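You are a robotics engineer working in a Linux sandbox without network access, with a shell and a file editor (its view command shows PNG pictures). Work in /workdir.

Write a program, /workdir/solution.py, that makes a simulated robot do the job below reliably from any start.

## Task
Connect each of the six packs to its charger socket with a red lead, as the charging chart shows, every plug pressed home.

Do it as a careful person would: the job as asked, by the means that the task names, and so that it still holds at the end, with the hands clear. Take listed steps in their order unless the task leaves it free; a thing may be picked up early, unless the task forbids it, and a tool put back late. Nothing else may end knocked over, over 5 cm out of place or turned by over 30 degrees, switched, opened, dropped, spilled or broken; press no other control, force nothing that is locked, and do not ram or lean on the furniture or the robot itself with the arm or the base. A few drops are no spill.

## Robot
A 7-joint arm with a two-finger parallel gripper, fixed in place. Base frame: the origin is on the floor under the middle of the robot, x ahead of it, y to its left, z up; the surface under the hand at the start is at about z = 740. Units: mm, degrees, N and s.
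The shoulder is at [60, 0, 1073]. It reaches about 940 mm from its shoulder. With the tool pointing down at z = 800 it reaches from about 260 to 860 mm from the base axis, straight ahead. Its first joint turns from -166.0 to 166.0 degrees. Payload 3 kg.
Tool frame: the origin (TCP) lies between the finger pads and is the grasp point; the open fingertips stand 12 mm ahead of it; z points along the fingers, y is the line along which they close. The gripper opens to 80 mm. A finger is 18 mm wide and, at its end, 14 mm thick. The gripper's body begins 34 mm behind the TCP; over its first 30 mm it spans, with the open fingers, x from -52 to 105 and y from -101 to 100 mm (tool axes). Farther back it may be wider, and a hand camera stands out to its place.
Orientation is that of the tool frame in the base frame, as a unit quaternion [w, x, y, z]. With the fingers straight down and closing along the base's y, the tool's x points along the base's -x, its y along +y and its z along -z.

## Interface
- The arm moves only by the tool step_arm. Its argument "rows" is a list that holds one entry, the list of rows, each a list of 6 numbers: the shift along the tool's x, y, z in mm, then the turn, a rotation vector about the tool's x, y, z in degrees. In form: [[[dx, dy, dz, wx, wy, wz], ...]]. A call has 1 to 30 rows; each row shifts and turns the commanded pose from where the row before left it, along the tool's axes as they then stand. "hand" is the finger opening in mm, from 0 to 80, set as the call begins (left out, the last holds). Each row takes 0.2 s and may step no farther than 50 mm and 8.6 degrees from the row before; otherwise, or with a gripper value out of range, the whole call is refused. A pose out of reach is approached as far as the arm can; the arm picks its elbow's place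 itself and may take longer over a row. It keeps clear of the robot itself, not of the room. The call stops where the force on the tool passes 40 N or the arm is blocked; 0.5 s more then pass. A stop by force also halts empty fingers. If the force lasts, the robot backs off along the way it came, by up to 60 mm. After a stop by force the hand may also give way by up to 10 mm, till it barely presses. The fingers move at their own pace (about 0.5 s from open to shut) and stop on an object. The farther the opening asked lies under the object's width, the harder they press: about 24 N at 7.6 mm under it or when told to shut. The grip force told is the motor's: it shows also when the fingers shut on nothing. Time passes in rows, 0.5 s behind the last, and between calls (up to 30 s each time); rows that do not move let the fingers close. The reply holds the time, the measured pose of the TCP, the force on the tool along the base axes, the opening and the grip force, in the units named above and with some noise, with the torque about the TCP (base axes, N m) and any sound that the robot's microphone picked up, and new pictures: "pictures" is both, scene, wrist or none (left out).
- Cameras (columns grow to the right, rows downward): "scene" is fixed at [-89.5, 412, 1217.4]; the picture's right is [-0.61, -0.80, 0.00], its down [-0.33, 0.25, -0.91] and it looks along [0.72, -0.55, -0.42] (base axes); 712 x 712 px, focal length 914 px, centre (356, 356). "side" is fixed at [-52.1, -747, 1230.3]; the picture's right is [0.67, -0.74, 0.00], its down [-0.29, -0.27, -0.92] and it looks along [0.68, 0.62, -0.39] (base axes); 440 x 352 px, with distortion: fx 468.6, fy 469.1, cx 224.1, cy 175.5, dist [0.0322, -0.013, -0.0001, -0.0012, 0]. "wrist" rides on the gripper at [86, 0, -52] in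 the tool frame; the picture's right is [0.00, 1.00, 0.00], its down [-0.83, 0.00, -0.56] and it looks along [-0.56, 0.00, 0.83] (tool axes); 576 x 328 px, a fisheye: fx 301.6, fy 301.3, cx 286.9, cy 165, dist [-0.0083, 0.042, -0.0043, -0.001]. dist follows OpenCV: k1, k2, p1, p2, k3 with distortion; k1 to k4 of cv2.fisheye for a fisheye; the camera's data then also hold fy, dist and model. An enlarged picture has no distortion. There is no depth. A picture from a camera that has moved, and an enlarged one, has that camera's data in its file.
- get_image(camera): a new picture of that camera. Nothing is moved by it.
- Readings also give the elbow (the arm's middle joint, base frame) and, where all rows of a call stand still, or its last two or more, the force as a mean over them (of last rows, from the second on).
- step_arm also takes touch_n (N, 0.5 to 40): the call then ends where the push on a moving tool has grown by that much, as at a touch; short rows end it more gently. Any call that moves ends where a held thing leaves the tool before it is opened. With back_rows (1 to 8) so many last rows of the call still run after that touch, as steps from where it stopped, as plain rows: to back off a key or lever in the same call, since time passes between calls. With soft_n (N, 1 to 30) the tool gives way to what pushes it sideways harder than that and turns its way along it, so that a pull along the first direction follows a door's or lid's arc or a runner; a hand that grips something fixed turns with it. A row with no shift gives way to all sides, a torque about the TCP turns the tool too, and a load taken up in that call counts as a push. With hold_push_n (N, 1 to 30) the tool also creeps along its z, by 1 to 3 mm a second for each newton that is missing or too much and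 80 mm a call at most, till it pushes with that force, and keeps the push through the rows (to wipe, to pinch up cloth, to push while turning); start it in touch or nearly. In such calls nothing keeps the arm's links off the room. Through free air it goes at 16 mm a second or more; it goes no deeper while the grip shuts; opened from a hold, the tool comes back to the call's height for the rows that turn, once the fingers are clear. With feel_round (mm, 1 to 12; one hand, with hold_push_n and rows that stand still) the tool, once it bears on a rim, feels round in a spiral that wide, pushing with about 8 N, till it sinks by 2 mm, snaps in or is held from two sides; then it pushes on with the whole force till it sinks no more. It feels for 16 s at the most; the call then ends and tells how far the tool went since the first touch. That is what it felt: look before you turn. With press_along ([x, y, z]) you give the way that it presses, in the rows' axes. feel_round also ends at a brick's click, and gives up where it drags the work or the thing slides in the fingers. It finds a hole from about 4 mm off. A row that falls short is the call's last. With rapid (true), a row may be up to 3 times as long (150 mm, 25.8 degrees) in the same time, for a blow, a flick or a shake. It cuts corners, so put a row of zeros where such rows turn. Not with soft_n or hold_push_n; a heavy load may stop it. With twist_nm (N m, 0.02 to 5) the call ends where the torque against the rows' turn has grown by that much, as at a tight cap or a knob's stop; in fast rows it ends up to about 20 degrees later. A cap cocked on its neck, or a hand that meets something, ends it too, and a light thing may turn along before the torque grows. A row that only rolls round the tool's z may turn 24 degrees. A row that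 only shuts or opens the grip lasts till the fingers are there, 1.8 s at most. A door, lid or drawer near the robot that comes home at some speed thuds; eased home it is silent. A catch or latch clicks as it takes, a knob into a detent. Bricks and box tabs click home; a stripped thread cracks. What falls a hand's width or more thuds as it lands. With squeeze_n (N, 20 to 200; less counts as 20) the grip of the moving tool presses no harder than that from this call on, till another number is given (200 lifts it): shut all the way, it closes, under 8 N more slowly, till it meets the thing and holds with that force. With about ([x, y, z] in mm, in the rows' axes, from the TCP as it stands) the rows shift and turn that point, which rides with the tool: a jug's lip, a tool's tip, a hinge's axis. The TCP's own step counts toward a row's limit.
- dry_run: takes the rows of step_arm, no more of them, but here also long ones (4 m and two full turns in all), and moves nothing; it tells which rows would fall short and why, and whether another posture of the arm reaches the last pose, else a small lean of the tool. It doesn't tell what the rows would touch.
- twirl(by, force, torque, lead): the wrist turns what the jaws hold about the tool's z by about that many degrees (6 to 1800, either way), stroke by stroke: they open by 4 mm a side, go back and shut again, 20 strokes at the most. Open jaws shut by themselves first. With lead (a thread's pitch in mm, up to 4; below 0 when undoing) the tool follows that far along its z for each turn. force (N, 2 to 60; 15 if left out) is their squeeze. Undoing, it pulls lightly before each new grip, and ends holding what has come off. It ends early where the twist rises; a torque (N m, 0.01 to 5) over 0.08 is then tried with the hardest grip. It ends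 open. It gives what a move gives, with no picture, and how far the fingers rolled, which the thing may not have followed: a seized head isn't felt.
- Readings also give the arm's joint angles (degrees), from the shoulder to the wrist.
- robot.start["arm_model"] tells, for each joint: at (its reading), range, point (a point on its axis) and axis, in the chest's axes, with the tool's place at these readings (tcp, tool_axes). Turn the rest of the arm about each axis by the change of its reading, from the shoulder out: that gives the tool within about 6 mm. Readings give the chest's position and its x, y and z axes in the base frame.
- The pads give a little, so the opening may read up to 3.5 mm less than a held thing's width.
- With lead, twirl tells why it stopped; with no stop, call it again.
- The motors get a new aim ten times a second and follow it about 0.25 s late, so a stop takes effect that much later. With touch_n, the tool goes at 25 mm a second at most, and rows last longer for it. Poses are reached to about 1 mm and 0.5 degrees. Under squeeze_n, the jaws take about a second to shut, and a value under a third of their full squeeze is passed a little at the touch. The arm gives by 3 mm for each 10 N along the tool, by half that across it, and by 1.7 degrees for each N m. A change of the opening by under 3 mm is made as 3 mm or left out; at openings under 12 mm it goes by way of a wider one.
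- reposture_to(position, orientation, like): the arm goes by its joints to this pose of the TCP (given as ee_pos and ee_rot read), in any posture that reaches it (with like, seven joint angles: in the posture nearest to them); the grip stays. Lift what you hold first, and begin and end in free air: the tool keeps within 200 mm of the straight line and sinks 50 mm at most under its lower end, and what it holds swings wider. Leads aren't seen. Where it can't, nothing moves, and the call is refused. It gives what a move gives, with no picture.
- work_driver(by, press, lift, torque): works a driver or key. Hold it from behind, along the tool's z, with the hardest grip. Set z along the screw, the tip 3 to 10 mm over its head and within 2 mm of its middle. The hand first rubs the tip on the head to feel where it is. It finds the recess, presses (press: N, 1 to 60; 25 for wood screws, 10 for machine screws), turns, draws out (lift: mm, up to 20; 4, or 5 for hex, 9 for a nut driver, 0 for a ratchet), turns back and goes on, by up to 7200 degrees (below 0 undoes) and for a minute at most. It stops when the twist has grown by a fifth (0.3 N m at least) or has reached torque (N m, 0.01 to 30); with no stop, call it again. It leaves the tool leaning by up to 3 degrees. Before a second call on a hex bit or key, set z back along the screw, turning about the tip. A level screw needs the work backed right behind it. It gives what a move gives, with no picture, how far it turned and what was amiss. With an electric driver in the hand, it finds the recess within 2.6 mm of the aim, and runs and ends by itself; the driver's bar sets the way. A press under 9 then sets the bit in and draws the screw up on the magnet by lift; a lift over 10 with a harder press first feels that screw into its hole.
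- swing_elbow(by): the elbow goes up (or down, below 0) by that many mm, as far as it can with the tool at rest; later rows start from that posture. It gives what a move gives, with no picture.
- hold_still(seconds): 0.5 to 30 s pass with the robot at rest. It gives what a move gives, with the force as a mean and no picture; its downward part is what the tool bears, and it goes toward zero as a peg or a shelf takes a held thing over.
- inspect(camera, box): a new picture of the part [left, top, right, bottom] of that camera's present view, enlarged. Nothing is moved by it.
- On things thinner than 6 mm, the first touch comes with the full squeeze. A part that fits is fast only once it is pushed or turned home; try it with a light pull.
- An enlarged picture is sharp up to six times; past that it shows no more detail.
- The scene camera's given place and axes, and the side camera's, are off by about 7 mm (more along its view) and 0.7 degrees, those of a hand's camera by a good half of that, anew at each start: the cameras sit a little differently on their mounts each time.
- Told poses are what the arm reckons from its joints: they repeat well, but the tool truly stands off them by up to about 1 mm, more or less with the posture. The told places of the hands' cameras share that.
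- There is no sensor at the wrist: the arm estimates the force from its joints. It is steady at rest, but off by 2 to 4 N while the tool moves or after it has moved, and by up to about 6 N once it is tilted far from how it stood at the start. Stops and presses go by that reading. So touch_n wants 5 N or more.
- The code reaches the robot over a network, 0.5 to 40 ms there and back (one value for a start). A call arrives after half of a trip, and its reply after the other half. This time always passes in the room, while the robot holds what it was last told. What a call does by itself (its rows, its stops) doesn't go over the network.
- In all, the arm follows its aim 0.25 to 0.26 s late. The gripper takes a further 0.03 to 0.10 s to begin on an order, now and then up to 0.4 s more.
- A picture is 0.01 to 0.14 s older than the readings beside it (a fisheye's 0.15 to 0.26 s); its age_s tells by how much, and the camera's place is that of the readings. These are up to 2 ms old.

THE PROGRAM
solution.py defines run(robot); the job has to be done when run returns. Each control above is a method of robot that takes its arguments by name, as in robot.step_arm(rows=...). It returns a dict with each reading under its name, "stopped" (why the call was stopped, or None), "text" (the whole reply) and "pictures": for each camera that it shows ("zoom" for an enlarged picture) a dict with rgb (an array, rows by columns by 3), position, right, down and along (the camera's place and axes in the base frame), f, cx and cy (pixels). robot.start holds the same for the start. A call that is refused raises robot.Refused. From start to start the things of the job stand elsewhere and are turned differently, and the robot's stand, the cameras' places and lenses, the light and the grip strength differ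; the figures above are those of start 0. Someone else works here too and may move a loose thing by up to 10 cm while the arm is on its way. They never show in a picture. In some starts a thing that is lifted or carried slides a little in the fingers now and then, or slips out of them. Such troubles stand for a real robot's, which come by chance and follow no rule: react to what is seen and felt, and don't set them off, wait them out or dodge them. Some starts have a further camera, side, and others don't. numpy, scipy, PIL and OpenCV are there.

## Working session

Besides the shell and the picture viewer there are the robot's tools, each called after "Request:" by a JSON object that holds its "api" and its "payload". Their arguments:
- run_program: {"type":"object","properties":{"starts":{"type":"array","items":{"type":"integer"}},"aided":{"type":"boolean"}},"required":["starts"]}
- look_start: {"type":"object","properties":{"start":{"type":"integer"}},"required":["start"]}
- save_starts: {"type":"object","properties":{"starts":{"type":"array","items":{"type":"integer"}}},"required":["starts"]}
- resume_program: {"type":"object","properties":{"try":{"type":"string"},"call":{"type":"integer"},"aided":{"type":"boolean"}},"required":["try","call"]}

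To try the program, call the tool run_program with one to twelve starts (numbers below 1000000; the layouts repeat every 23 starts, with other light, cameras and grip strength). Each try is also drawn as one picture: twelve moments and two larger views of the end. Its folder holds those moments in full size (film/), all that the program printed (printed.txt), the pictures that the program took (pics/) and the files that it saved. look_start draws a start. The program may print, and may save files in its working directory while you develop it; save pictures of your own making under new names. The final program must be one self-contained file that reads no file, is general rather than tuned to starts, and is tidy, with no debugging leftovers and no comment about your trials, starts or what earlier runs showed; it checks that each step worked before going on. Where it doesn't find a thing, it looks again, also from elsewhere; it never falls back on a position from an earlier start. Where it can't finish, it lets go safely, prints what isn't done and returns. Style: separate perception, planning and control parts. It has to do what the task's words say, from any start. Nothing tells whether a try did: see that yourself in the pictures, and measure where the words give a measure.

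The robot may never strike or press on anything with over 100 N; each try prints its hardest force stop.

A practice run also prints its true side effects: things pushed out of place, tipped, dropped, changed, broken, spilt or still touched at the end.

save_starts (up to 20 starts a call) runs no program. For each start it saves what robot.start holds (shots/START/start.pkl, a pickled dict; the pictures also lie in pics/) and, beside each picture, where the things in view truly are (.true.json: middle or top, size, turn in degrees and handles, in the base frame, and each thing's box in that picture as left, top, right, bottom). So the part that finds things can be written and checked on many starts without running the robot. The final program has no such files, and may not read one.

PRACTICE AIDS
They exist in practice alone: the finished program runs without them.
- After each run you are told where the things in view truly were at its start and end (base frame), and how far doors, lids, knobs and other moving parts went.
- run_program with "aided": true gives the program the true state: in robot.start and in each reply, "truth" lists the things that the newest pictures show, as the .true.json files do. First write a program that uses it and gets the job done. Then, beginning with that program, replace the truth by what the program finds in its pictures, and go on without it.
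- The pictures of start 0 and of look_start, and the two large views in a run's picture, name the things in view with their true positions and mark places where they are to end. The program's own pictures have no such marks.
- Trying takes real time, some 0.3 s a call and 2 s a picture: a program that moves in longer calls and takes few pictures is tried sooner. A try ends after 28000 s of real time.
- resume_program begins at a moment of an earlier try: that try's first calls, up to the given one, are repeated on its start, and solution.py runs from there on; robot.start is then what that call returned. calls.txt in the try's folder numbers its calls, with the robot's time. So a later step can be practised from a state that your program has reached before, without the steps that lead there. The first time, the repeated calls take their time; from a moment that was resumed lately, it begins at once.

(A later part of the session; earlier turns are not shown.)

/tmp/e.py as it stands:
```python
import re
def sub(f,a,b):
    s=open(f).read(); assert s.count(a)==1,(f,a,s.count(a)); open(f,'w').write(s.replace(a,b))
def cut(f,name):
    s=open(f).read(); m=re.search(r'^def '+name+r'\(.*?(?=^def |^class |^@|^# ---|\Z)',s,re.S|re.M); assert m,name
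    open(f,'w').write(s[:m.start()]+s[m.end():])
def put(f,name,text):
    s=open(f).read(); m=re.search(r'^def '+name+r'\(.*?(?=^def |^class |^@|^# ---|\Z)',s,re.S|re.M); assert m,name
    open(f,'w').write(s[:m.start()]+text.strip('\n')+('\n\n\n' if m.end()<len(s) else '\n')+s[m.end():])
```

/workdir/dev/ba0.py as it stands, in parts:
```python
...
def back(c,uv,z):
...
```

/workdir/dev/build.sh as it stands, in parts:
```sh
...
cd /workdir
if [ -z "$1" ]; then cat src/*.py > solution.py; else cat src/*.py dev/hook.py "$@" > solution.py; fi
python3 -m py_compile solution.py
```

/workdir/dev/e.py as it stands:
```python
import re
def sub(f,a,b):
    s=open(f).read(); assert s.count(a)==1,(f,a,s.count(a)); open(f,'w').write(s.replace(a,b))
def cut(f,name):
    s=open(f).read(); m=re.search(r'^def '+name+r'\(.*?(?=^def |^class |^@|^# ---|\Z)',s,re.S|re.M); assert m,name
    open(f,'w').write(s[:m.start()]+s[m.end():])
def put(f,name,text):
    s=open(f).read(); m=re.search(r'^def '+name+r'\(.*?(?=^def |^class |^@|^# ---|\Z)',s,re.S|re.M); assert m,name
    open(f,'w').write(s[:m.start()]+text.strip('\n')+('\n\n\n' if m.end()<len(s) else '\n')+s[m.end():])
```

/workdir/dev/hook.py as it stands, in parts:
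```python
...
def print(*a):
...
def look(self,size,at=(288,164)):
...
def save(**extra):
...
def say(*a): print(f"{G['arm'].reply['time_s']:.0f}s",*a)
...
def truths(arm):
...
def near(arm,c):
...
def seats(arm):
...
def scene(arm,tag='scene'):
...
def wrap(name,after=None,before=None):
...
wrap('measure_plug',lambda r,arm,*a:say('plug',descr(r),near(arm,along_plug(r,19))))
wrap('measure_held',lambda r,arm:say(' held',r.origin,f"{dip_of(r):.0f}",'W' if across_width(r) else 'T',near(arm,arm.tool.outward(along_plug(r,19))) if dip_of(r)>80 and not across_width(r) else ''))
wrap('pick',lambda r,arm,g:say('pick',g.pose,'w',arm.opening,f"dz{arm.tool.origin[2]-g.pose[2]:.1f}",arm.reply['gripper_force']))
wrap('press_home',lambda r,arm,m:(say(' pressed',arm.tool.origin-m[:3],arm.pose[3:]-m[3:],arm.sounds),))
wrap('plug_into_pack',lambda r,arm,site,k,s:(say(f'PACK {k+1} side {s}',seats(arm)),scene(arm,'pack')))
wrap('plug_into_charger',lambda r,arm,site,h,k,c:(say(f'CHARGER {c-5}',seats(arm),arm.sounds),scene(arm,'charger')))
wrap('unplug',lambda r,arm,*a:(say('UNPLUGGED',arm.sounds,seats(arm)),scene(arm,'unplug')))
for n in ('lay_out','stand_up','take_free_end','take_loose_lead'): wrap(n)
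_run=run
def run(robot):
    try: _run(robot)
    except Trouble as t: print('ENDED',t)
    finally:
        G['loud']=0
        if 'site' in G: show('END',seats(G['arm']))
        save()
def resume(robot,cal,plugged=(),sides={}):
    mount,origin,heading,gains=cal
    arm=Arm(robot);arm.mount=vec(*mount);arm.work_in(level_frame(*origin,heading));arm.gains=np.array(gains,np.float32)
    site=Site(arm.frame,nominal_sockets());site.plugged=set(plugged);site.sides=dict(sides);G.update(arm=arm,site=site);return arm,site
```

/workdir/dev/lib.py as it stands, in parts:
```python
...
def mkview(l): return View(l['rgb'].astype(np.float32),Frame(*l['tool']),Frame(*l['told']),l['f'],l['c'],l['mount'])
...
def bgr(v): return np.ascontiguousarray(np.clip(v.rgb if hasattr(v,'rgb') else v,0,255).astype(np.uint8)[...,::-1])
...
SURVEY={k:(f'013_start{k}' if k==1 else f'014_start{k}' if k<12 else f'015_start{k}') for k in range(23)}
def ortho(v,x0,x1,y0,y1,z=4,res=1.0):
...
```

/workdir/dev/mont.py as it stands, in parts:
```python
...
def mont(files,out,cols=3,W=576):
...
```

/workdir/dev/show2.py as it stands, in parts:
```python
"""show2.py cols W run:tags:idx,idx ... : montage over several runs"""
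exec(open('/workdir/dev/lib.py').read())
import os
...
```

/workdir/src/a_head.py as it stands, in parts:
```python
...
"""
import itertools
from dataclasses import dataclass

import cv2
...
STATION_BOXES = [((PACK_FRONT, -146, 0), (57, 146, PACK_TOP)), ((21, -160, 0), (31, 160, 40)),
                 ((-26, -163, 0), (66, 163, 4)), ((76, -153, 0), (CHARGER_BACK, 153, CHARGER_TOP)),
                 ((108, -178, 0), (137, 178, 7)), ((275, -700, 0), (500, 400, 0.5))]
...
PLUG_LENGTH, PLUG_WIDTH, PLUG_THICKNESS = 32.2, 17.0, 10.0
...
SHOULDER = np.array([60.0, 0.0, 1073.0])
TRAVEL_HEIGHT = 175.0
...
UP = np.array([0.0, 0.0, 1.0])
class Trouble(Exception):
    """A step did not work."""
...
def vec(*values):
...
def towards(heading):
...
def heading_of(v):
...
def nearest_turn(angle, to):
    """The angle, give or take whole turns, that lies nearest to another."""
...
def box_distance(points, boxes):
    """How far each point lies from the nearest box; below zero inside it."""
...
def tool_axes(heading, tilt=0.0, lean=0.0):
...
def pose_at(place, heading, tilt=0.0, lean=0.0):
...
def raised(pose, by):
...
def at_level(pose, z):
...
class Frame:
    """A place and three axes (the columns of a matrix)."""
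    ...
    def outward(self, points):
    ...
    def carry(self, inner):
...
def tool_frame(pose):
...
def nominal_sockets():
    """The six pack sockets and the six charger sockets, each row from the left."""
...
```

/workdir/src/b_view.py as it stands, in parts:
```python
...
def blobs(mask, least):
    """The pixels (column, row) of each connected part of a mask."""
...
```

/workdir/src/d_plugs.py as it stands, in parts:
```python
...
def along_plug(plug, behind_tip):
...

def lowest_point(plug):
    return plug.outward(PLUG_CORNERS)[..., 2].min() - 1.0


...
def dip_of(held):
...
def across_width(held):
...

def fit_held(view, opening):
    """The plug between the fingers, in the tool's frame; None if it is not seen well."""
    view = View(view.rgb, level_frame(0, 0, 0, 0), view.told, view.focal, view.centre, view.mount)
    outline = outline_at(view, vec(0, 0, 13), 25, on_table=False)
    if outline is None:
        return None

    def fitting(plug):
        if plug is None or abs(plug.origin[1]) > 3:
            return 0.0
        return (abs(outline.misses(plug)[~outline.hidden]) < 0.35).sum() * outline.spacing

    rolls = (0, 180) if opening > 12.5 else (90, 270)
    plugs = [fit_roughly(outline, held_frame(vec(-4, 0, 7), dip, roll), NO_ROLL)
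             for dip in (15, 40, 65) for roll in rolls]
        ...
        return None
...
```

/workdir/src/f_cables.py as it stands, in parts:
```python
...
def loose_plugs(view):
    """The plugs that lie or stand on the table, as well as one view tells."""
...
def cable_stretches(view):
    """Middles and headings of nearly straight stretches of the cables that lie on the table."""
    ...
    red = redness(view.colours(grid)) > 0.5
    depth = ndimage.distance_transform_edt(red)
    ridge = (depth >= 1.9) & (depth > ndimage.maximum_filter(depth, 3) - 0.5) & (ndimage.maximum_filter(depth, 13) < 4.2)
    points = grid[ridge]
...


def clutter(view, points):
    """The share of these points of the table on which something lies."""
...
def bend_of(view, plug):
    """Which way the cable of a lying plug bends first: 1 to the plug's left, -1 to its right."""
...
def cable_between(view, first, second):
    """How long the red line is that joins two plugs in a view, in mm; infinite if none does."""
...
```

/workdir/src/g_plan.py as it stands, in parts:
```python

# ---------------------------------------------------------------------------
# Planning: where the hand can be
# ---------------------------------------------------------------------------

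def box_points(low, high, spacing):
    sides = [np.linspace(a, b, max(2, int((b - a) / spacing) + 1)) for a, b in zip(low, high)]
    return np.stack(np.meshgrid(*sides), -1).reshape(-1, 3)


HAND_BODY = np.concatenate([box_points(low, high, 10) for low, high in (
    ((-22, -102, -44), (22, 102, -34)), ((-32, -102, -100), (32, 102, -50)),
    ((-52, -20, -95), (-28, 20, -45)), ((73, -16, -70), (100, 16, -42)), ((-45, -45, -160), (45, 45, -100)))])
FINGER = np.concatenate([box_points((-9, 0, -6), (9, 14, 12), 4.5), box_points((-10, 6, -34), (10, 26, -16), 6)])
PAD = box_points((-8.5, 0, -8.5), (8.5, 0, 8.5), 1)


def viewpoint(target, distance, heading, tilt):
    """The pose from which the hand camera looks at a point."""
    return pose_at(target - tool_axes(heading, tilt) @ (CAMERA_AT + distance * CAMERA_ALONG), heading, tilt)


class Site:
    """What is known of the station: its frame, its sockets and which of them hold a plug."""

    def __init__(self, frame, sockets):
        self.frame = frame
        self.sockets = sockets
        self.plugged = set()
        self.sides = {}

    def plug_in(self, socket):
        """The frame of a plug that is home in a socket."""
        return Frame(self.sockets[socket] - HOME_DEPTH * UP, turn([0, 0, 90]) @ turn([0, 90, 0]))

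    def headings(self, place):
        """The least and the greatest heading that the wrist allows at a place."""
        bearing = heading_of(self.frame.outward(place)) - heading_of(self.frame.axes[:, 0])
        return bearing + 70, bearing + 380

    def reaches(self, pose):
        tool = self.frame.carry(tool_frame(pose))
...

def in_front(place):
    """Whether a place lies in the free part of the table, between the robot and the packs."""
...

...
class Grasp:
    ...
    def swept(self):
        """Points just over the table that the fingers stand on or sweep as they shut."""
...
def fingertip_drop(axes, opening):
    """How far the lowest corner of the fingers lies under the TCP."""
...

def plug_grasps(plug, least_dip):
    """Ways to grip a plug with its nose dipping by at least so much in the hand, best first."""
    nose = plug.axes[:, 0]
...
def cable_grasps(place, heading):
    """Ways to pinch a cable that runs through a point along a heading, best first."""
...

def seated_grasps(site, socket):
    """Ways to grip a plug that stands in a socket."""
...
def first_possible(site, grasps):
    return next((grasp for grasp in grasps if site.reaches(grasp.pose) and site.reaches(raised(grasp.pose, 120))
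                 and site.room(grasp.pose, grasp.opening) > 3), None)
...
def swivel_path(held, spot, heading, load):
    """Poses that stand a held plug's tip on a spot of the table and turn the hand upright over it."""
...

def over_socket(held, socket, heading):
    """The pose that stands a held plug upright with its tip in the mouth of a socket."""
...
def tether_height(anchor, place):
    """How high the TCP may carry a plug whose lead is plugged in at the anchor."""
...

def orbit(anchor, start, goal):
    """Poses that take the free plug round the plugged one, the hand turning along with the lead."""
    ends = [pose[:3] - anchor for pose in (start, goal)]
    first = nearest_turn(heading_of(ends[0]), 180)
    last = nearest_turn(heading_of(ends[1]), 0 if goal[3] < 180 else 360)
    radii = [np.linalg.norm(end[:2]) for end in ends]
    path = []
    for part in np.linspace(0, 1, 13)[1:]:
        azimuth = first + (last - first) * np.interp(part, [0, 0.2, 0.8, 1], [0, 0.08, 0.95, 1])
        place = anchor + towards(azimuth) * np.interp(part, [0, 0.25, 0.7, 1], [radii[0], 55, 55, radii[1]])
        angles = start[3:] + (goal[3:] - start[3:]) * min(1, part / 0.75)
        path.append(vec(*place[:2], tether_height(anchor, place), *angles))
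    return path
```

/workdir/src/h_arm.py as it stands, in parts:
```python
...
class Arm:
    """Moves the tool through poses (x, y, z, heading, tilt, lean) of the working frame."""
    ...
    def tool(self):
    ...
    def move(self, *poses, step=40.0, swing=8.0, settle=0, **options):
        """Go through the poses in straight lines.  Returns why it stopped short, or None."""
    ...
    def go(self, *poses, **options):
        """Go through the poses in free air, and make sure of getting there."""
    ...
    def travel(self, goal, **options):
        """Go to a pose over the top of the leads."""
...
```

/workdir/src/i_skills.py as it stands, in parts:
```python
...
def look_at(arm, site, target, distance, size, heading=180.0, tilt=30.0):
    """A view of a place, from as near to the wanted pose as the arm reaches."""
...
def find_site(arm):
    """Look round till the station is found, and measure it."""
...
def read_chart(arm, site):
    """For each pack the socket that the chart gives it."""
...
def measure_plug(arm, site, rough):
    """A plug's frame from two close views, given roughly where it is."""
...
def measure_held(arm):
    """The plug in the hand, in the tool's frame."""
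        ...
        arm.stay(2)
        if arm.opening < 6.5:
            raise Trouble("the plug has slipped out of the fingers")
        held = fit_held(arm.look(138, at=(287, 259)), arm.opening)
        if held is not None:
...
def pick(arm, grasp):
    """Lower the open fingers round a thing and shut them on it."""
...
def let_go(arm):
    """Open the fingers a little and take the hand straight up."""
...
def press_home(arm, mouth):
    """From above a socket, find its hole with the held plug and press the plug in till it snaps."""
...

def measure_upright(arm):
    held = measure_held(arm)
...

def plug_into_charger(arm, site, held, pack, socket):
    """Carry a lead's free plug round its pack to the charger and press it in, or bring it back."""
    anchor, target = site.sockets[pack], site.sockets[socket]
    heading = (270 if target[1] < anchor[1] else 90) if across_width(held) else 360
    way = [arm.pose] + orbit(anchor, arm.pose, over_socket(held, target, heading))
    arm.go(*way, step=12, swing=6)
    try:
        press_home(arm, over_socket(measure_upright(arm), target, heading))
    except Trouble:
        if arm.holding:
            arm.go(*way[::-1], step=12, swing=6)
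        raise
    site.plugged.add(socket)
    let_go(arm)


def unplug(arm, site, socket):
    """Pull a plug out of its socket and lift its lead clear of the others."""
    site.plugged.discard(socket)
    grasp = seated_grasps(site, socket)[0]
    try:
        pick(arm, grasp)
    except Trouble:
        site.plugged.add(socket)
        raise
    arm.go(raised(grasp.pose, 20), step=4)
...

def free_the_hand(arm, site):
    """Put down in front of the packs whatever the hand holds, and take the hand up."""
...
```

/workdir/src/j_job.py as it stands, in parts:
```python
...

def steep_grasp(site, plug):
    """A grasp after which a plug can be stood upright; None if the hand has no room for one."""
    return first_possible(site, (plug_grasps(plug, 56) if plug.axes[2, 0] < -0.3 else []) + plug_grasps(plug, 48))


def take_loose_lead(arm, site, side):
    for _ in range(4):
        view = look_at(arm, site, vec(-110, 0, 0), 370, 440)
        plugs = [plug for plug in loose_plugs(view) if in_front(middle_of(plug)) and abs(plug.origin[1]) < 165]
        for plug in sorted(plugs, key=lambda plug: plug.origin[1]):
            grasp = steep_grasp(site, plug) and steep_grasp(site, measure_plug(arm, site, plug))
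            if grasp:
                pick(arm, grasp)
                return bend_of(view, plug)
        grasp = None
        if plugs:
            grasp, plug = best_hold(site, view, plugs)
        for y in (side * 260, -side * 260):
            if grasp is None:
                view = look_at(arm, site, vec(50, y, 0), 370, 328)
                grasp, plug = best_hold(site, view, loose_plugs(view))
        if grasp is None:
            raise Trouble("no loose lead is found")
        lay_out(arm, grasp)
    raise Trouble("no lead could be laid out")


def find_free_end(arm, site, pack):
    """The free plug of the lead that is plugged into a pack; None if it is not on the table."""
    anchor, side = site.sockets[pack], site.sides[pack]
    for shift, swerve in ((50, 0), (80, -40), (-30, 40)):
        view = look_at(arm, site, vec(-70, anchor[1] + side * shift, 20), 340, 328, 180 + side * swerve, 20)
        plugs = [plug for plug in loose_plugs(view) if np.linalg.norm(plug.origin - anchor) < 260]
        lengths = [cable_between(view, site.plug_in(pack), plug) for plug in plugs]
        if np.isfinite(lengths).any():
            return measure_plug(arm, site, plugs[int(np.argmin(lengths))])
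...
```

View /workdir/v/a.png

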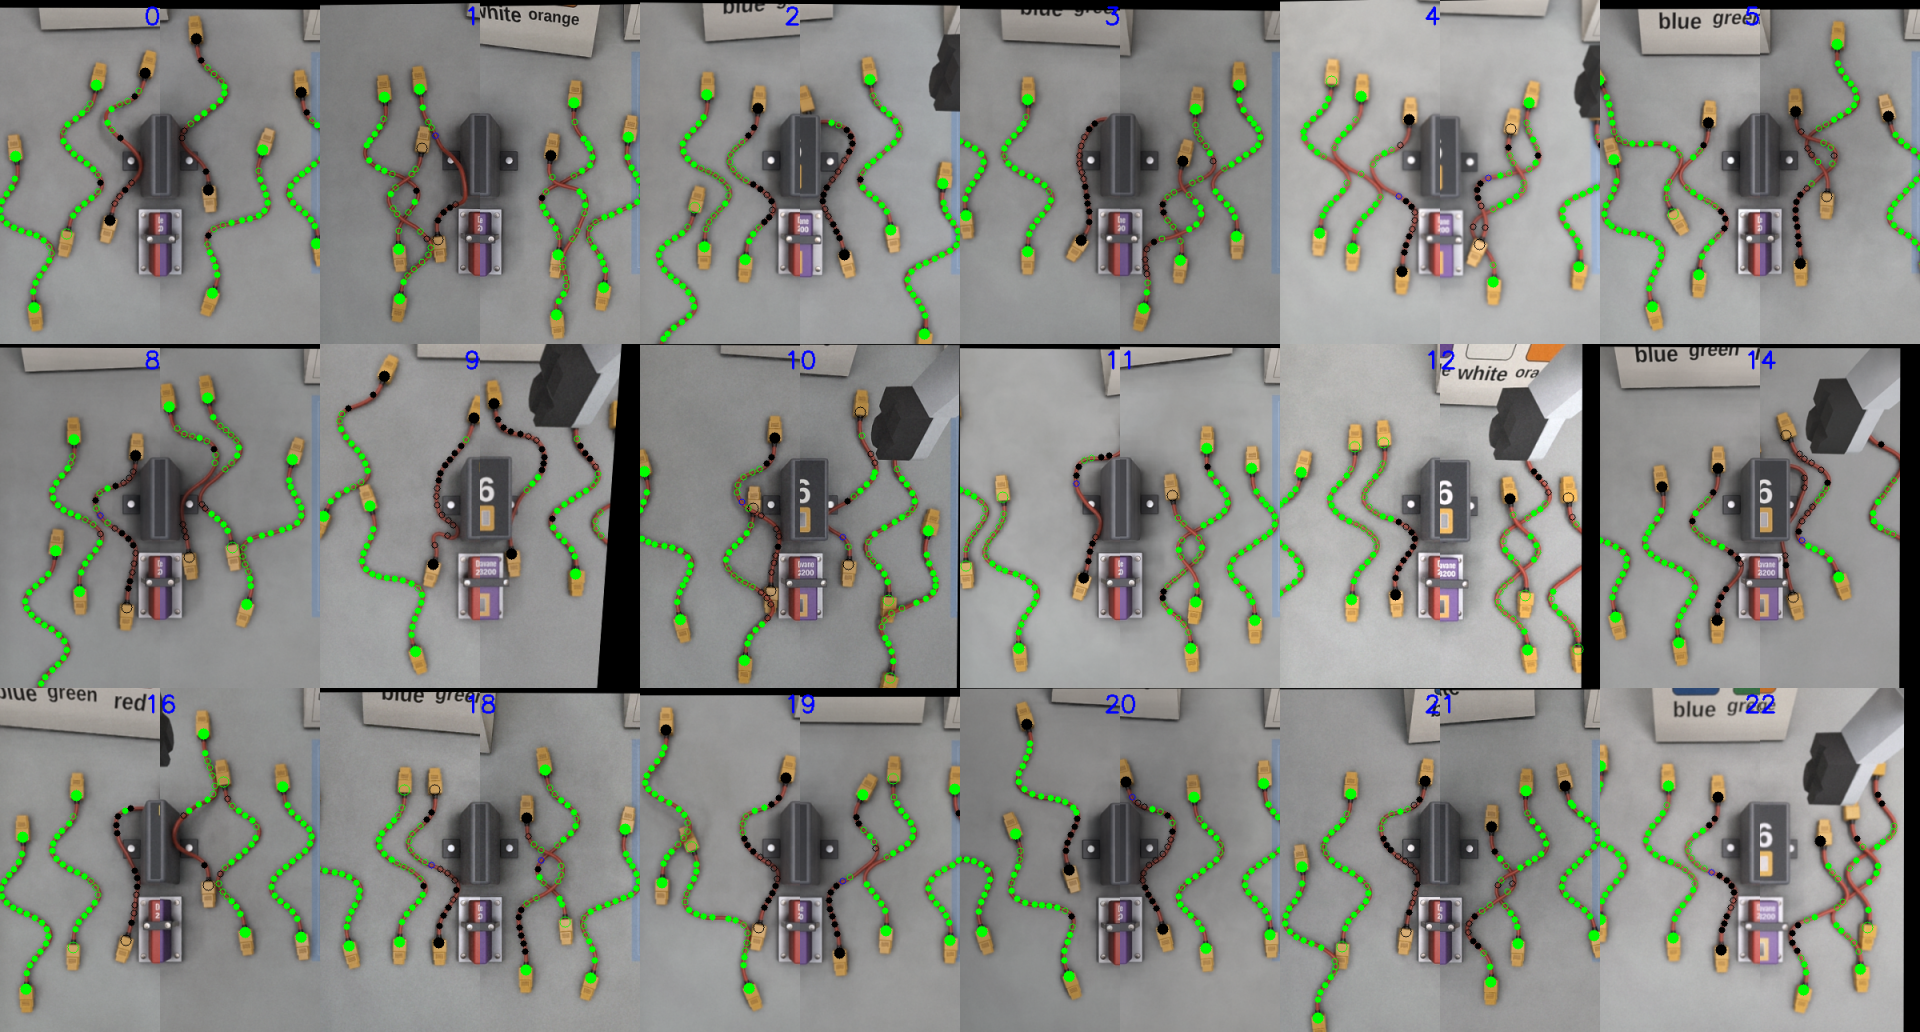

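```bash
cd /workdir
python3 - <<'EOF'
exec(open('/workdir/dev/e.py').read())
# ---- perception
sub('src/d_plugs.py','''def lowest_point(plug):''','''def pitch_of(plug):
    return float(np.degrees(np.arcsin(-plug.axes[2, 0])))


def lowest_point(plug):''')
cut('src/d_plugs.py','across_width')
sub('src/d_plugs.py','def fit_held(view, opening):','def fit_held(view):')
sub('src/d_plugs.py','''    rolls = (0, 180) if opening > 12.5 else (90, 270)
''','''    rolls = (0, 180)
''')
sub('src/f_cables.py','''    depth = ndimage.distance_transform_edt(red)
''','''    for patch in blobs(red, 1):
        if np.hypot(*np.ptp(patch, axis=0)) < 60:
            red[tuple(patch.astype(int).T[::-1])] = False
    depth = ndimage.distance_transform_edt(red)
''')
# ---- planning
sub('src/g_plan.py',"        self.plugged = set()\n        self.sides = {}\n","        self.plugged = set()\n")
sub('src/g_plan.py','''def in_front(place):''','''def side_of(socket):
    """1 for the sockets in the left half of a row, -1 for the others."""
    return 1 if socket % 6 < 3 else -1


def heading_for(socket):
    """The heading at which a lead that is held over a socket hangs towards the nearer end of the row."""
    return 180 + 90 * side_of(socket)


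def in_front(place):''')
sub('src/g_plan.py','def plug_grasps(plug, least_dip):\n    """Ways to grip a plug with its nose dipping by at least so much in the hand, best first."""',
 'def plug_grasps(plug, least_dip):\n    """Ways to grip a plug with its nose dipping by at least so much in the hand, best first."""')
put('src/g_plan.py','seated_grasps','''
def steep_grasp(site, plug):
    """A grasp across a plug's width after which it can be stood upright; None if the hand has no room."""
    grasps = (plug_grasps(plug, 56) if pitch_of(plug) > 18 else []) + plug_grasps(plug, 48)
    return first_possible(site, [grasp for grasp in grasps if grasp.width == PLUG_WIDTH])


def best_hold(site, view, allowed):
    """The best way to take a loose lead at an allowed place; leads near the station come first."""
    choices = [(0.0, plug_grasps(plug, 12)) for plug in loose_plugs(view)]
    choices += [(2.5, cable_grasps(*stretch)) for stretch in cable_stretches(view)]
    choices = [(cost + abs(grasps[0].pose[1]) / 60 + grasps[0].pose[0] / 150, grasps)
               for cost, grasps in choices if grasps and allowed(grasps[0].pose)]
    best, least = None, np.inf
    for cost, grasps in sorted(choices, key=lambda choice: choice[0]):
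        grasp = first_possible(site, (grasp for grasp in grasps if cost + grasp.cost < least
                                      and clutter(view, grasp.swept()) < 0.025))
        if grasp is not None:
            best, least = grasp, cost + grasp.cost
    return best


def best_rake(site, view):
    """Where the shut fingers can come down between the station and a cable that lies along its side."""
    poses = []
    for place, heading in cable_stretches(view):
        slant = abs(np.tan(np.radians(heading)))
        if slant < 0.7 and box_distance(place, STATION_BOXES[:5]) < 70:
            side = np.sign(place[1])
            edge = vec(place[0], place[1] - side * (6 + 14 * slant), 0.6)
            poses.append(pose_at(edge - tool_axes(180 + 90 * side, 32) @ [-9, 0, 12], 180 + 90 * side, 32))
    room, pose = max(((site.room(pose, 0), pose) for pose in poses if site.reaches(pose)),
                     key=lambda pair: pair[0], default=(0, None))
    return pose if room > 1.5 else None
''')
sub('src/g_plan.py','''    return next((grasp for grasp in grasps if site.reaches''','''    return next((grasp for grasp in grasps if site.reaches''')
put('src/g_plan.py','orbit','''
def orbit(anchor, start, goal):
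    """Poses that take the free plug round the plugged one, the hand turning along with the lead."""
    ends = [pose[:3] - anchor for pose in (start, goal)]
    first = nearest_turn(heading_of(ends[0]), 180)
    last = nearest_turn(heading_of(ends[1]), 0 if goal[3] < 180 else 360)
    radii = [np.linalg.norm(end[:2]) for end in ends]
    path = []
    for part in np.linspace(0, 1, 13)[1:]:
        azimuth = first + (last - first) * np.interp(part, [0, 0.2, 0.8, 1], [0, 0.08, 0.95, 1])
        place = anchor + towards(azimuth) * np.interp(part, [0, 0.25, 0.7, 1], [radii[0], 55, 55, radii[1]])
        angles = start[3:] + (goal[3:] - start[3:]) * min(1, part / 0.75)
        path.append(vec(*place[:2], tether_height(anchor, place), *angles))
    return path
''')
# ---- skills
sub('src/i_skills.py','''        if arm.opening < 6.5:''','''        if arm.opening < PLUG_WIDTH - 4:''')
sub('src/i_skills.py',"fit_held(arm.look(138, at=(287, 259)), arm.opening)","fit_held(arm.look(138, at=(287, 259)))")
put('src/i_skills.py','lay_out','''
def lay_out(arm):
    """Take the held lead to the free part of the table and lay it down along the packs."""
    here = arm.pose
    by_plug = arm.opening > PLUG_THICKNESS - 3
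    start, end = (120, -110) if by_plug else (-120, 80)
    heading = 270 if by_plug else here[3]
    arm.go(at_level(here, max(here[2], 90)), pose_at((-135, here[1], max(here[2], 190)), here[3]),
           pose_at((-135, here[1] * 0.7, 270), heading), pose_at((-135, start, 270), heading), step=22, settle=2)
    down = pose_at((-135, end, 0), heading, *here[4:])
    down[2] = fingertip_drop(tool_frame(down).axes, arm.opening) + 1
    arm.go(at_level(down, 42), step=18)
    arm.move(down, step=4, touch_n=7)
    let_go(arm)


def rake(arm, pose):
    """Bring the shut fingers down beside the station and sweep a cable away from it."""
    away = vec(*towards(pose[3]) * -1, 0, 0, 0)
    arm.travel(raised(pose, 130) + 40 * away, hand=0)
    arm.go(raised(pose, 60) + 15 * away, raised(pose, 14), step=12)
    arm.move(pose, step=4, touch_n=7)
    arm.go(raised(arm.pose, 0.3) + 75 * away, step=8)
    arm.go(at_level(arm.pose, TRAVEL_HEIGHT), step=20)
''')
put('src/i_skills.py','stand_up','''
def stand_up(arm, site, heading):
    """Swivel the plug that has just been gripped upright in the fingers, with its tip on the table."""
    here = arm.pose
    spot = vec(min(here[0], -110), np.clip(here[1], -150, 150), 0)
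    if any(site.room(pose_at((*spot[:2], 26), heading, tilt), PLUG_WIDTH) < 12 for tilt in (-30, 0)):
        spot[0] = -135
    lookout = pose_at((*spot[:2], 60), heading, 15)
    arm.go(at_level(here, 50), lookout, step=15, swing=5)
    held, load = measure_held(arm), 12.0
    for _ in range(7):
        if dip_of(held) > 85 or held.origin[2] < 22:
            break
        path = swivel_path(held, spot, heading, load)
        arm.go(raised(path[0], 14), step=15)
        arm.move(*path, step=3, swing=5)
        arm.go(raised(path[-1], 15), lookout, step=15)
        before, held = held, measure_held(arm)
        if dip_of(held) - dip_of(before) < 0.5 * (90 - dip_of(before)):
            load = min(load + 3.5, 26)
    if not stands_upright(held):
        raise Trouble("the plug would not stand upright in the fingers")
    return held
''')
sub('src/g_plan.py','''def over_socket(''','''def stands_upright(held):
    return abs(dip_of(held) - 90) < 12 and held.origin[2] > 22


def over_socket(''')
put('src/i_skills.py','measure_upright','''
def measure_again(arm, held):
    """The plug in the hand once more.  A change counts when it is also seen against another background."""
    for _ in range(3):
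        before, held = held, measure_held(arm)
        if abs(dip_of(held) - dip_of(before)) < 4 and np.linalg.norm(held.origin - before.origin) < 2.2:
            break
        arm.go(arm.pose + vec(-14, 0, 0, 0, 0, 0))
    if not stands_upright(held):
        raise Trouble("the plug has shifted in the fingers")
    return held
''')
put('src/i_skills.py','plug_into_pack','''
def plug_into_pack(arm, site, held, pack):
    """Let the lead hang, trail it up to a pack from the front and press the held plug in.

    The lead's free plug comes to stand in front of the packs, towards the nearer end of the row."""
    socket, side, heading = site.sockets[pack], side_of(pack), heading_for(pack)
    arm.go(at_level(arm.pose, 120), pose_at((-155, socket[1] - 20 * side, 250), heading), step=25, settle=2)
    arm.go(pose_at((-60, socket[1] - 10 * side, 90), heading), step=15)
    press_home(arm, over_socket(measure_again(arm, held), socket, heading))
    site.plugged.add(pack)
    let_go(arm)
''')
put('src/i_skills.py','plug_into_charger','''
def plug_into_charger(arm, site, held, pack, socket):
    """Carry a lead's free plug round its pack to the charger and press it in, or bring it back."""
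    anchor, target = site.sockets[pack], site.sockets[socket]
    heading = 270 if target[1] < anchor[1] else 90
    way = [arm.pose] + orbit(anchor, arm.pose, over_socket(held, target - [35, 0, 0], heading))
    arm.go(*way, step=12, swing=6)
    try:
        mouth = over_socket(measure_again(arm, held), target, heading)
        arm.go(at_level(mouth, tether_height(anchor, mouth)), step=12)
        press_home(arm, mouth)
    except Trouble:
        if arm.holding:
            arm.go(at_level(arm.pose, tether_height(anchor, arm.pose)), *way[::-1], step=12, swing=6)
        raise
    site.plugged.add(socket)
    let_go(arm)
''')
put('src/i_skills.py','unplug','''
def unplug(arm, site, socket):
    """Pull a plug out of its socket and lift its lead clear of the others."""
    grasp = Grasp(pose_at(along_plug(site.plug_in(socket), 29), heading_for(socket)), PLUG_WIDTH + 12, PLUG_WIDTH, 0)
    pick(arm, grasp)
    site.plugged.discard(socket)
    arm.go(raised(grasp.pose, 20), step=4)
    arm.go(at_level(grasp.pose, 270), step=15)
''')
sub('src/i_skills.py','def free_the_hand(arm, site):','def free_the_hand(arm):')
open('src/j_job.py','w').write('''

# ---------------------------------------------------------------------------
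# The job
# ---------------------------------------------------------------------------

def fetch_lead(arm, site):
    """Bring a loose lead from beside the station to the free part of the table, or a step nearer to it."""
    side = 1 if sum(side_of(pack) for pack in site.plugged if pack < 6) <= 0 else -1
    for x, y in ((50, 260), (50, -260), (-110, 320), (-110, -320), (170, 200), (170, -200), (60, 400), (60, -400)):
        view = look_at(arm, site, vec(x, y * side, 0), 370, 328)
        grasp = best_hold(site, view, lambda place: True)
        if grasp is not None:
            pick(arm, grasp)
            return lay_out(arm)
        pose = best_rake(site, view)
        if pose is not None:
            rake(arm, pose)
            return
    raise Trouble("no loose lead is found")


def pack_for(bend, packs):
    """The pack for a lead with this bend.  From the middle outwards, so that its free end falls on no plug."""
    return next(pack for pack in ((2, 1, 0, 5, 4, 3) if bend > 0 else (3, 4, 5, 0, 1, 2)) if pack in packs)


def take_loose_lead(arm, site, packs):
    """Grip a lead by a plug that points the way the hand will face at its pack.  Returns that pack."""
    for _ in range(6):
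        view = look_at(arm, site, vec(-110, 0, 0), 370, 440)
        for plug in loose_plugs(view):
            pack = pack_for(bend_of(view, plug), packs)
            if in_front(plug.origin) and plug.origin[0] < -70 and plug.axes[:, 0] @ towards(heading_for(pack)) > 0.75:
                grasp = steep_grasp(site, plug) and steep_grasp(site, measure_plug(arm, site, plug))
                if grasp:
                    pick(arm, grasp)
                    return pack
        grasp = best_hold(site, view, in_front)
        if grasp is None:
            fetch_lead(arm, site)
        else:
            pick(arm, grasp)
            lay_out(arm)
    raise Trouble("no lead could be laid out")


def find_free_end(arm, site, pack):
    """The free plug of the lead that is plugged into a pack; None if it does not stand on the table."""
    anchor, side = site.sockets[pack], side_of(pack)
    for shift, swerve in ((50, 0), (80, -40), (-30, 40)):
        view = look_at(arm, site, vec(-70, anchor[1] + side * shift, 20), 340, 328, 180 + side * swerve, 20)
        plugs = [plug for plug in loose_plugs(view) if pitch_of(plug) > 22 and np.linalg.norm(plug.origin - anchor) < 230]
        lengths = [cable_between(view, site.plug_in(pack), plug) for plug in plugs]
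        if np.isfinite(lengths).any():
            return measure_plug(arm, site, plugs[int(np.argmin(lengths))])
    return None


def begin_lead(arm, site, packs):
    pack = take_loose_lead(arm, site, packs)
    plug_into_pack(arm, site, stand_up(arm, site, heading_for(pack)), pack)


def finish_lead(arm, site, pack, socket):
    """Plug a lead's free end into the charger.  Returns False if the hand can't get at that end."""
    plug = find_free_end(arm, site, pack)
    grasp = plug and steep_grasp(site, plug)
    if grasp:
        pick(arm, grasp)
        plug_into_charger(arm, site, stand_up(arm, site, grasp.pose[3]), pack, socket)
    return bool(grasp)


def connect_all(arm, site, chart):
    """Join the packs to their sockets.  A lead that can't be finished is taken out and begun anew."""
    attempts = Counter()
    troubles = 0
    while troubles < MOST_TROUBLES:
        halves = [(pack, socket) for pack, socket in enumerate(chart) if (pack in site.plugged) != (socket in site.plugged)]
        packs = [pack for pack in range(6) if pack not in site.plugged and attempts[pack] < 9]
        try:
            if halves:
                pack, socket = halves[0]
                attempts[pack] += 1
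                if socket in site.plugged or attempts[pack] % 3 == 0 or not finish_lead(arm, site, pack, socket):
                    unplug(arm, site, pack if pack in site.plugged else socket)
                    lay_out(arm)
            elif packs:
                begin_lead(arm, site, packs)
            else:
                return
        except Trouble as trouble:
            print(f"Not yet: {trouble}.")
            troubles += 1
            free_the_hand(arm)


def run(robot):
    arm = Arm(robot)
    site = find_site(arm)
    connect_all(arm, site, read_chart(arm, site))
''')
sub('src/a_head.py','import itertools\n','import itertools\nfrom collections import Counter\n')
sub('src/a_head.py','UP = np','MOST_TROUBLES = 20\nUP = np')
h=open('dev/hook.py').read()
h=h.replace(""",'W' if across_width(r) else 'T',near(arm,arm.tool.outward(along_plug(r,19))) if dip_of(r)>80 and not across_width(r) else ''))""",",'W'))")
h=h.replace("lambda r,arm,site,k,s:(say(f'PACK {k+1} side {s}',seats(arm))","lambda r,arm,site,h,k:(say(f'PACK {k+1}',seats(arm))")
h=h.replace("('lay_out','stand_up','take_free_end','take_loose_lead')","('lay_out','stand_up','take_loose_lead','fetch_lead','measure_again')")
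h=h.replace("_run=run\n","""wrap('rake',lambda r,arm,p:(say('RAKED',p),scene(arm,'rake')))
MOST_TROUBLES=5
def final_views(arm,site):
    for y,h,t in ((75,180,0),(-75,180,0),(-75,270,5),(75,270,5),(75,95,5),(-75,95,5)):
        look_at(arm,site,vec(48,y,60),250,280,h,t)
    G['truth']=truths(arm)
_run=run
""")
h=h.replace("    try: _run(robot)\n","    try:\n        _run(robot)\n        if len(G['site'].plugged)>7 and not G.get('resumed'): final_views(G['arm'],G['site'])\n")
h=h.replace("        save()\n","        save(truth=G.get('truth'))\n")
h=h.replace("def resume(robot,cal,plugged=(),sides={}):","def resume(robot,cal,plugged=()):").replace("site.sides=dict(sides);","G['resumed']=1;")
open('dev/hook.py','w').write(h)
EOF
cat > dev/holds.py <<'EOF'
exec(open('/workdir/dev/lib.py').read())
import time
ims=[]
for k in map(int,sys.argv[1:]):
    L=load(SURVEY[k])['log'];site=Site(Frame(*L[-1]['frame']),nominal_sockets())
    full=Site(site.frame,site.sockets);full.plugged=set(range(12))-{0,5}
    V=[mkview(l) for l in L if l['tag']=='side'];parts=[]
    for v,(y0,y1) in zip(V,((130,330),(-330,-130))):
        im=bgr(ortho(v,-110,320,y0,y1));t0=time.time()
        g=best_hold(site,v,lambda p:True);r=best_rake(full,v)
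        px=lambda p:(int(y1-p[1]),int(320-p[0]))
        if g: cv2.circle(im,px(g.pose),8,(0,255,0),2)
        if r is not None: cv2.line(im,*[px(tool_frame(r).outward([-9,s,12])) for s in(-14,14)],(255,0,0),2)
        far=[s[0].round() for s in cable_stretches(v) if abs(s[0][1])>385]
        print(k,f'{time.time()-t0:.1f}s',None if r is None else round(full.room(r,0),1),len(far),end=' | ')
        parts.append(im)
    im=np.concatenate(parts,1);cv2.putText(im,str(k),(180,30),0,1,(255,0,0),2);ims.append(im)
mont(ims,'/workdir/v/a.png',6,270)
EOF
dev/build.sh dev/none.py; python3 dev/holds.py 0 1 2 3 4 5 8 9 10 11 12 14 16 18 19 20 21 22
```

```text
0 0.9s 32.2 0 | 0 1.6s 17.4 0 | 1 0.7s 45.0 0 | 1 1.4s 42.4 0 | 2 0.7s 17.2 0 | 2 1.8s 8.3 0 | 3 0.9s 16.5 0 | 3 0.9s 41.6 0 | 4 1.1s 32.4 0 | 4 1.4s 32.0 0 | 5 0.9s 33.8 0 | 5 1.8s 22.2 0 | 8 1.0s 40.9 0 | 8 1.4s 32.2 0 | 9 1.1s 31.5 0 | 9 1.3s None 0 | 10 0.7s 28.1 0 | 10 1.5s 48.6 0 | 11 0.6s 4.9 0 | 11 1.4s 39.4 0 | 12 0.8s 33.5 0 | 12 1.3s 18.0 0 | 14 0.6s 40.2 0 | 14 1.7s None 0 | 16 1.5s 18.5 0 | 16 2.3s 38.7 0 | 18 0.8s 37.3 0 | 18 1.7s 32.0 0 | 19 0.6s 17.6 0 | 19 1.8s 28.7 0 | 20 0.7s 14.9 0 | 20 1.2s 42.4 0 | 21 0.9s 21.5 0 | 21 1.4s 40.1 0 | 22 1.3s 35.5 0 | 22 2.5s 32.7 0 | 
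```

View /workdir/v/a.png

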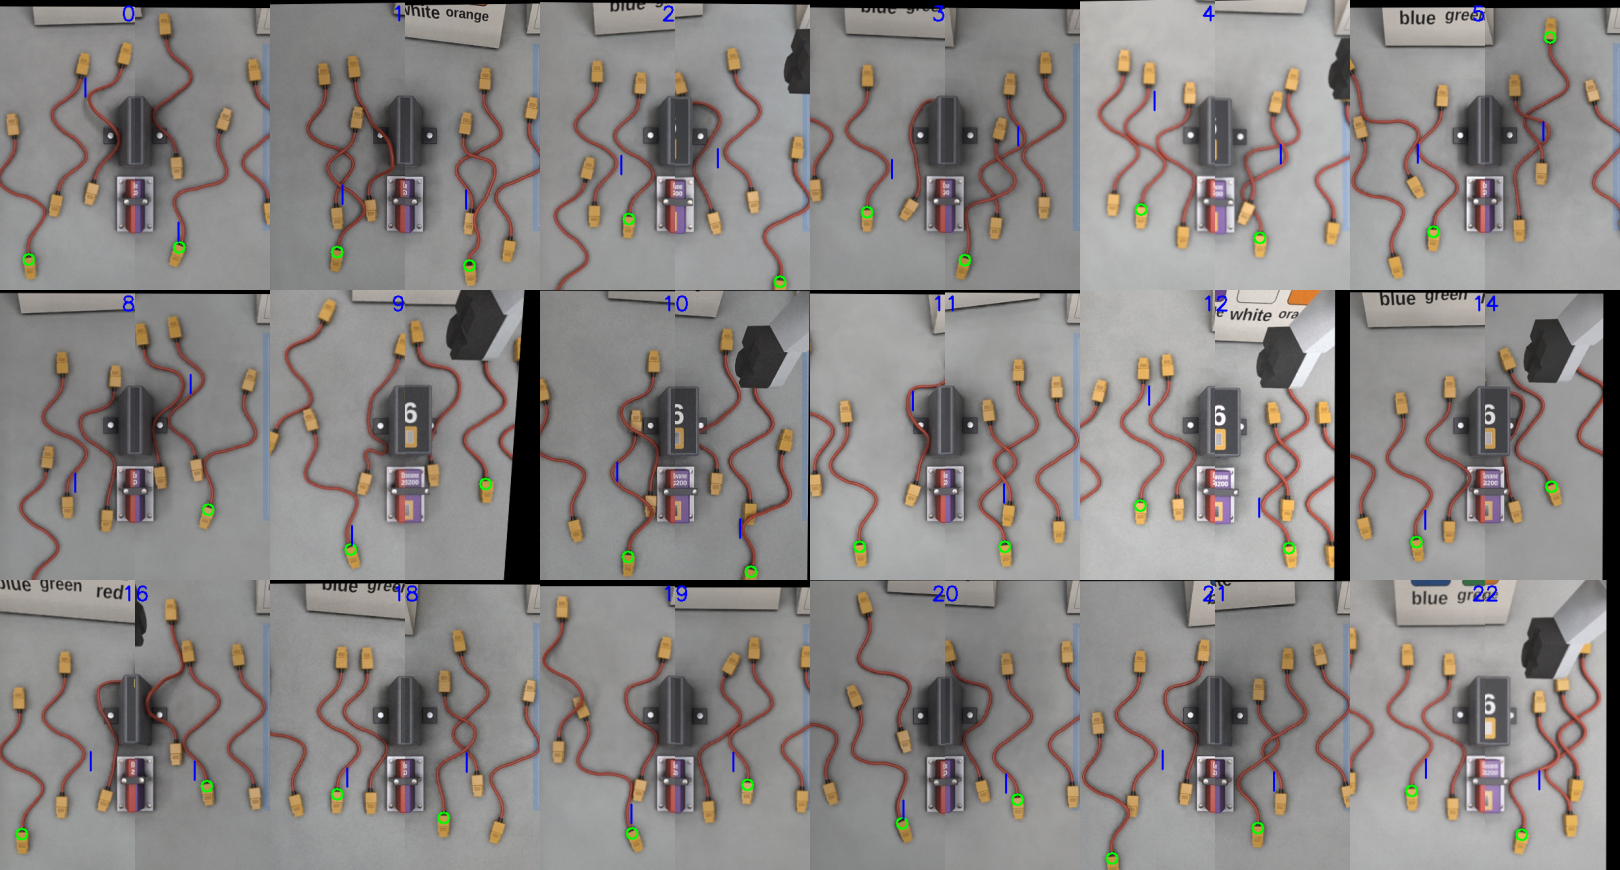

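```bash
cd /workdir; python3 - <<'EOF'
exec(open('/workdir/dev/e.py').read())
put('src/g_plan.py','best_rake','''
def best_rake(site, view):
    """Poses between which the shut fingers sweep a cable away from the side of the station, or None."""
    best, most = None, -np.inf
    for place, along in cable_stretches(view):
        side, across = np.sign(place[1]), towards(along + 90)
        if abs(across[1]) < 0.6 or box_distance(place, STATION_BOXES[:5]) > 70:
            continue
        inward = -side * np.sign(across[1]) * across
        for swerve, tilt in itertools.product((0, -20, 20, -40, 40), (32, 16)):
            heading = 180 + 90 * side + swerve
            edge = place * [1, 1, 0] + inward * (6 + 14 * abs(towards(heading) @ towards(along))) + 0.6 * UP
            start = pose_at(edge - tool_axes(heading, tilt) @ [-9, 0, 12], heading, tilt)
            end = start + vec(-20, 70 * side, 0.3, 0, 0, 0)
            if all(site.reaches(pose) for pose in (start, end, at_level(end, 130))):
                room = site.room(start, 0)
                worth = min(room, 8) - abs(swerve) / 20 + 4 * abs(across[1])
                if room > 1.5 and worth > most:
                    best, most = (start, end), worth
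    return best
''')
put('src/i_skills.py','rake','''
def rake(arm, start, end):
    """Bring the shut fingers down beside the station and sweep a cable away from it."""
    arm.travel(at_level(end, 130), hand=0)
    arm.go(at_level(0.8 * start + 0.2 * end, 70), raised(start, 14), step=12)
    arm.move(start, step=4, touch_n=7)
    arm.go(raised(end, arm.pose[2] - start[2]), step=8)
    arm.go(at_level(end, 130), step=20)
''')
sub('src/j_job.py','''        pose = best_rake(site, view)
        if pose is not None:
            rake(arm, pose)
            return
''','''        sweep = best_rake(site, view)
        if sweep is not None:
            return rake(arm, *sweep)
''')
sub('dev/hook.py',"lambda r,arm,p:(say('RAKED',p)","lambda r,arm,p,e:(say('RAKED',p)")
sub('dev/holds.py',"r=best_rake(full,v)","cable_stretches=lambda v:[s for s in CS(v) if abs(s[0][1])<(212 if k in (9,2,20,19,21) else 192)];r=best_rake(full,v);r=r and r[0];cable_stretches=CS")
sub('dev/holds.py',"ims=[]\n","ims=[];CS=cable_stretches\n")
EOF
dev/build.sh dev/none.py; python3 dev/holds.py 2 3 8 9 10 11 12 14 16 18 20 22
```

```text
2 1.1s 8.0 0 | 2 2.1s 11.7 0 | 3 1.3s None 0 | 3 1.2s 4.3 0 | 8 1.3s None 0 | 8 1.7s 7.0 0 | 9 1.6s 17.9 0 | 9 1.2s None 0 | 10 1.0s 9.2 0 | 10 1.3s None 0 | 11 0.8s 4.1 0 | 11 1.4s 4.5 0 | 12 0.9s 1.9 0 | 12 1.5s 2.1 0 | 14 0.9s 2.8 0 | 14 1.9s None 0 | 16 1.7s None 0 | 16 2.1s None 0 | 18 0.9s 8.4 0 | 18 1.9s 5.4 0 | 20 1.1s 15.0 0 | 20 1.9s 14.3 0 | 22 1.6s None 0 | 22 2.5s 6.7 0 | 
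```

View /workdir/v/a.png

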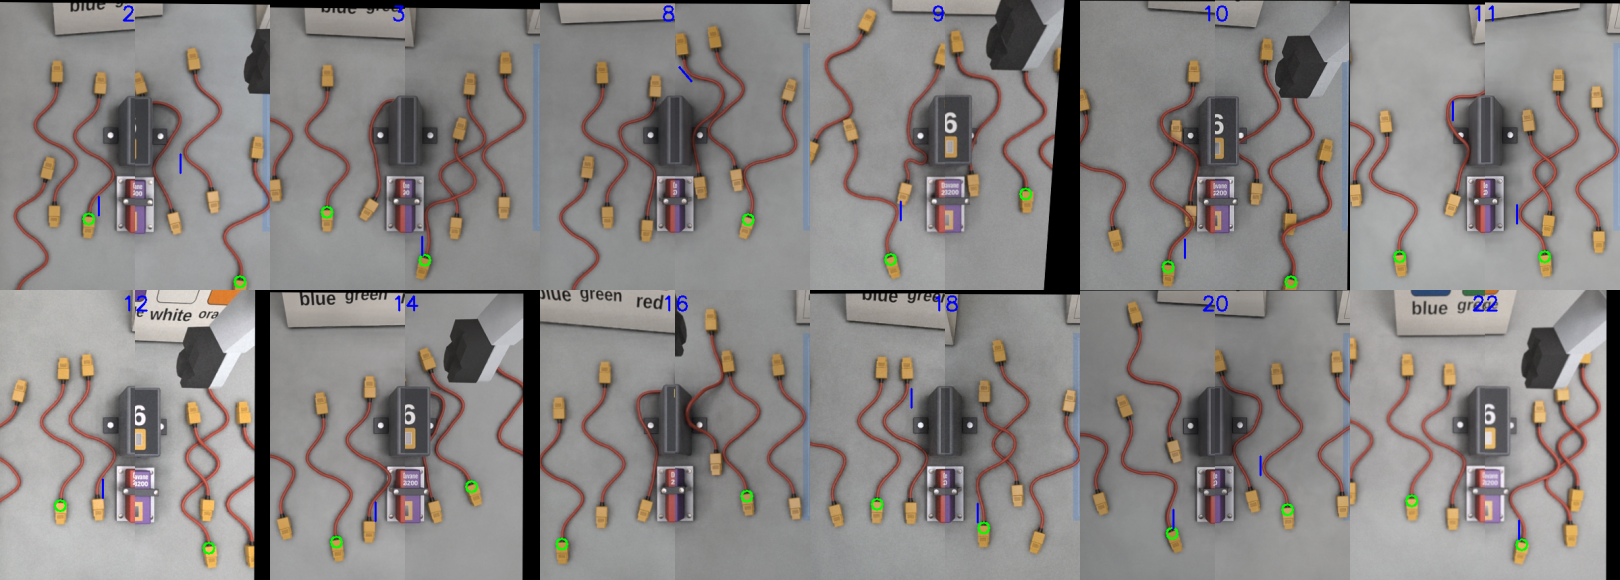

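```bash
cd /workdir; cat > /tmp/t.py <<'EOF'
exec(open('/workdir/dev/lib.py').read())
for k,i in ((3,0),(16,0),(9,1),(14,1)):
    L=load(SURVEY[k])['log'];site=Site(Frame(*L[-1]['frame']),nominal_sockets());site.plugged=set(range(12))-{0,5}
    v=[mkview(l) for l in L if l['tag']=='side'][i]
    for place,along in cable_stretches(v):
        if abs(place[1])>(215 if k==9 else 203): continue
        side, across = np.sign(place[1]), towards(along + 90)
        if abs(across[1])<0.6: continue
        inward = -side * np.sign(across[1]) * across;out=[]
        for swerve,tilt in ((0,32),(0,16),(-20,16),(-40,16)):
            heading = 180 + 90 * side + swerve
            edge = place * [1, 1, 0] + inward * (6 + 14 * abs(towards(heading) @ towards(along))) + 0.6 * UP
            start = pose_at(edge - tool_axes(heading, tilt) @ [-9, 0, 12], heading, tilt)
            tool = site.frame.carry(tool_frame(start));wrist = tool.outward([0, 0, -207]) - 88 * towards(heading_of(tool.origin))
            out.append(f"{site.room(start,0):.0f}/{np.linalg.norm(wrist-SHOULDER):.0f}")
        print(k,place[:2].round(),round(along),*out)
EOF
python3 /tmp/t.py
```

```text
3 [ 42. 169.] 171 -4/528 -4/503 -9/518 -11/528
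3 [ 56. 169.] -174 -1/542 -2/517 -9/532 -10/543
3 [ 66. 170.] -171 -5/552 -5/527 -12/542 -14/554
3 [ 74. 172.] -171 -5/560 -7/535 -13/551 -18/562
3 [ 87. 173.] -171 -3/571 -8/547 -11/562 -18/574
3 [ 97. 176.] -163 -3/582 -8/559 -10/574 -18/587
3 [104. 178.] -164 -3/590 -6/566 -9/582 -17/594
3 [115. 180.] -172 -3/599 -3/576 -7/591 -14/603
3 [125. 181.] 177 -3/608 -3/585 -3/599 -11/610
3 [138. 178.] 165 -3/616 -3/593 -3/610 -11/620
3 [149. 174.] 151 -5/620 -6/598 -6/617 -8/629
3 [158. 168.] 145 -10/625 -11/604 -9/623 -10/637
3 [166. 161.] 131 -14/626 -16/605 -14/625 -11/641
16 [ 26. 166.] 165 -5/592 -6/557 -8/572 -12/578
16 [ 38. 163.] 168 -7/602 -8/567 -10/581 -14/588
16 [ 49. 161.] 172 -8/610 -9/576 -10/589 -12/596
16 [ 61. 160.] 172 -10/619 -10/586 -10/599 -11/607
16 [ 72. 158.] 173 -9/628 -13/595 -17/608 -19/615
16 [ 82. 158.] -173 -14/638 -16/606 -20/618 -22/627
16 [ 92. 161.] -155 -14/649 -16/617 -23/631 -23/641
16 [138. 183.] -167 -3/697 -3/666 -4/679 -10/689
16 [148. 184.] -179 -3/706 -3/675 -3/687 -7/695
16 [159. 182.] 152 2/707 1/676 -1/694 -9/703
9 [ 138. -189.] 136 -2/729 -2/700 -2/681 -8/662
9 [ 145. -196.] 136 5/739 5/709 0/691 -8/672
9 [ 154. -203.] 144 11/747 11/718 2/700 -8/682
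9 [ 162. -208.] 159 16/753 15/723 3/707 -9/689
9 [ 171. -210.] 172 23/761 22/731 2/713 -9/694
9 [ 178. -210.] -176 29/766 24/737 2/717 -9/698
9 [ 188. -208.] -158 30/769 24/740 -0/720 -8/700
9 [ 216. -160.] 48 3/765 -8/739 -10/719 -10/701
9 [ 225. -153.] -157 -1/778 -4/752 -10/732 -10/713
14 [  43. -163.] -173 -6/645 -7/605 -14/586 -16/566
14 [  55. -161.] -171 -8/652 -9/613 -12/594 -13/574
14 [  74. -183.] -139 1/671 -0/632 -2/613 -4/594
14 [  86. -178.] 180 -1/688 -3/650 -7/631 -9/611
14 [  99. -183.] 146 -3/703 -4/666 -3/650 -3/632
14 [ 108. -190.] 141 -3/716 -3/679 -3/662 -3/644
14 [ 116. -196.] 144 -1/725 -3/688 -3/672 -3/654
14 [ 125. -202.] 142 2/736 -1/699 -1/683 -1/665
14 [ 141. -185.] 165 -3/735 -3/699 -3/683 -7/664
14 [ 152. -186.] -166 -1/741 -1/705 -5/685 -9/665
14 [ 182. -179.] -137 -0/753 -2/718 -9/699 -11/680
```

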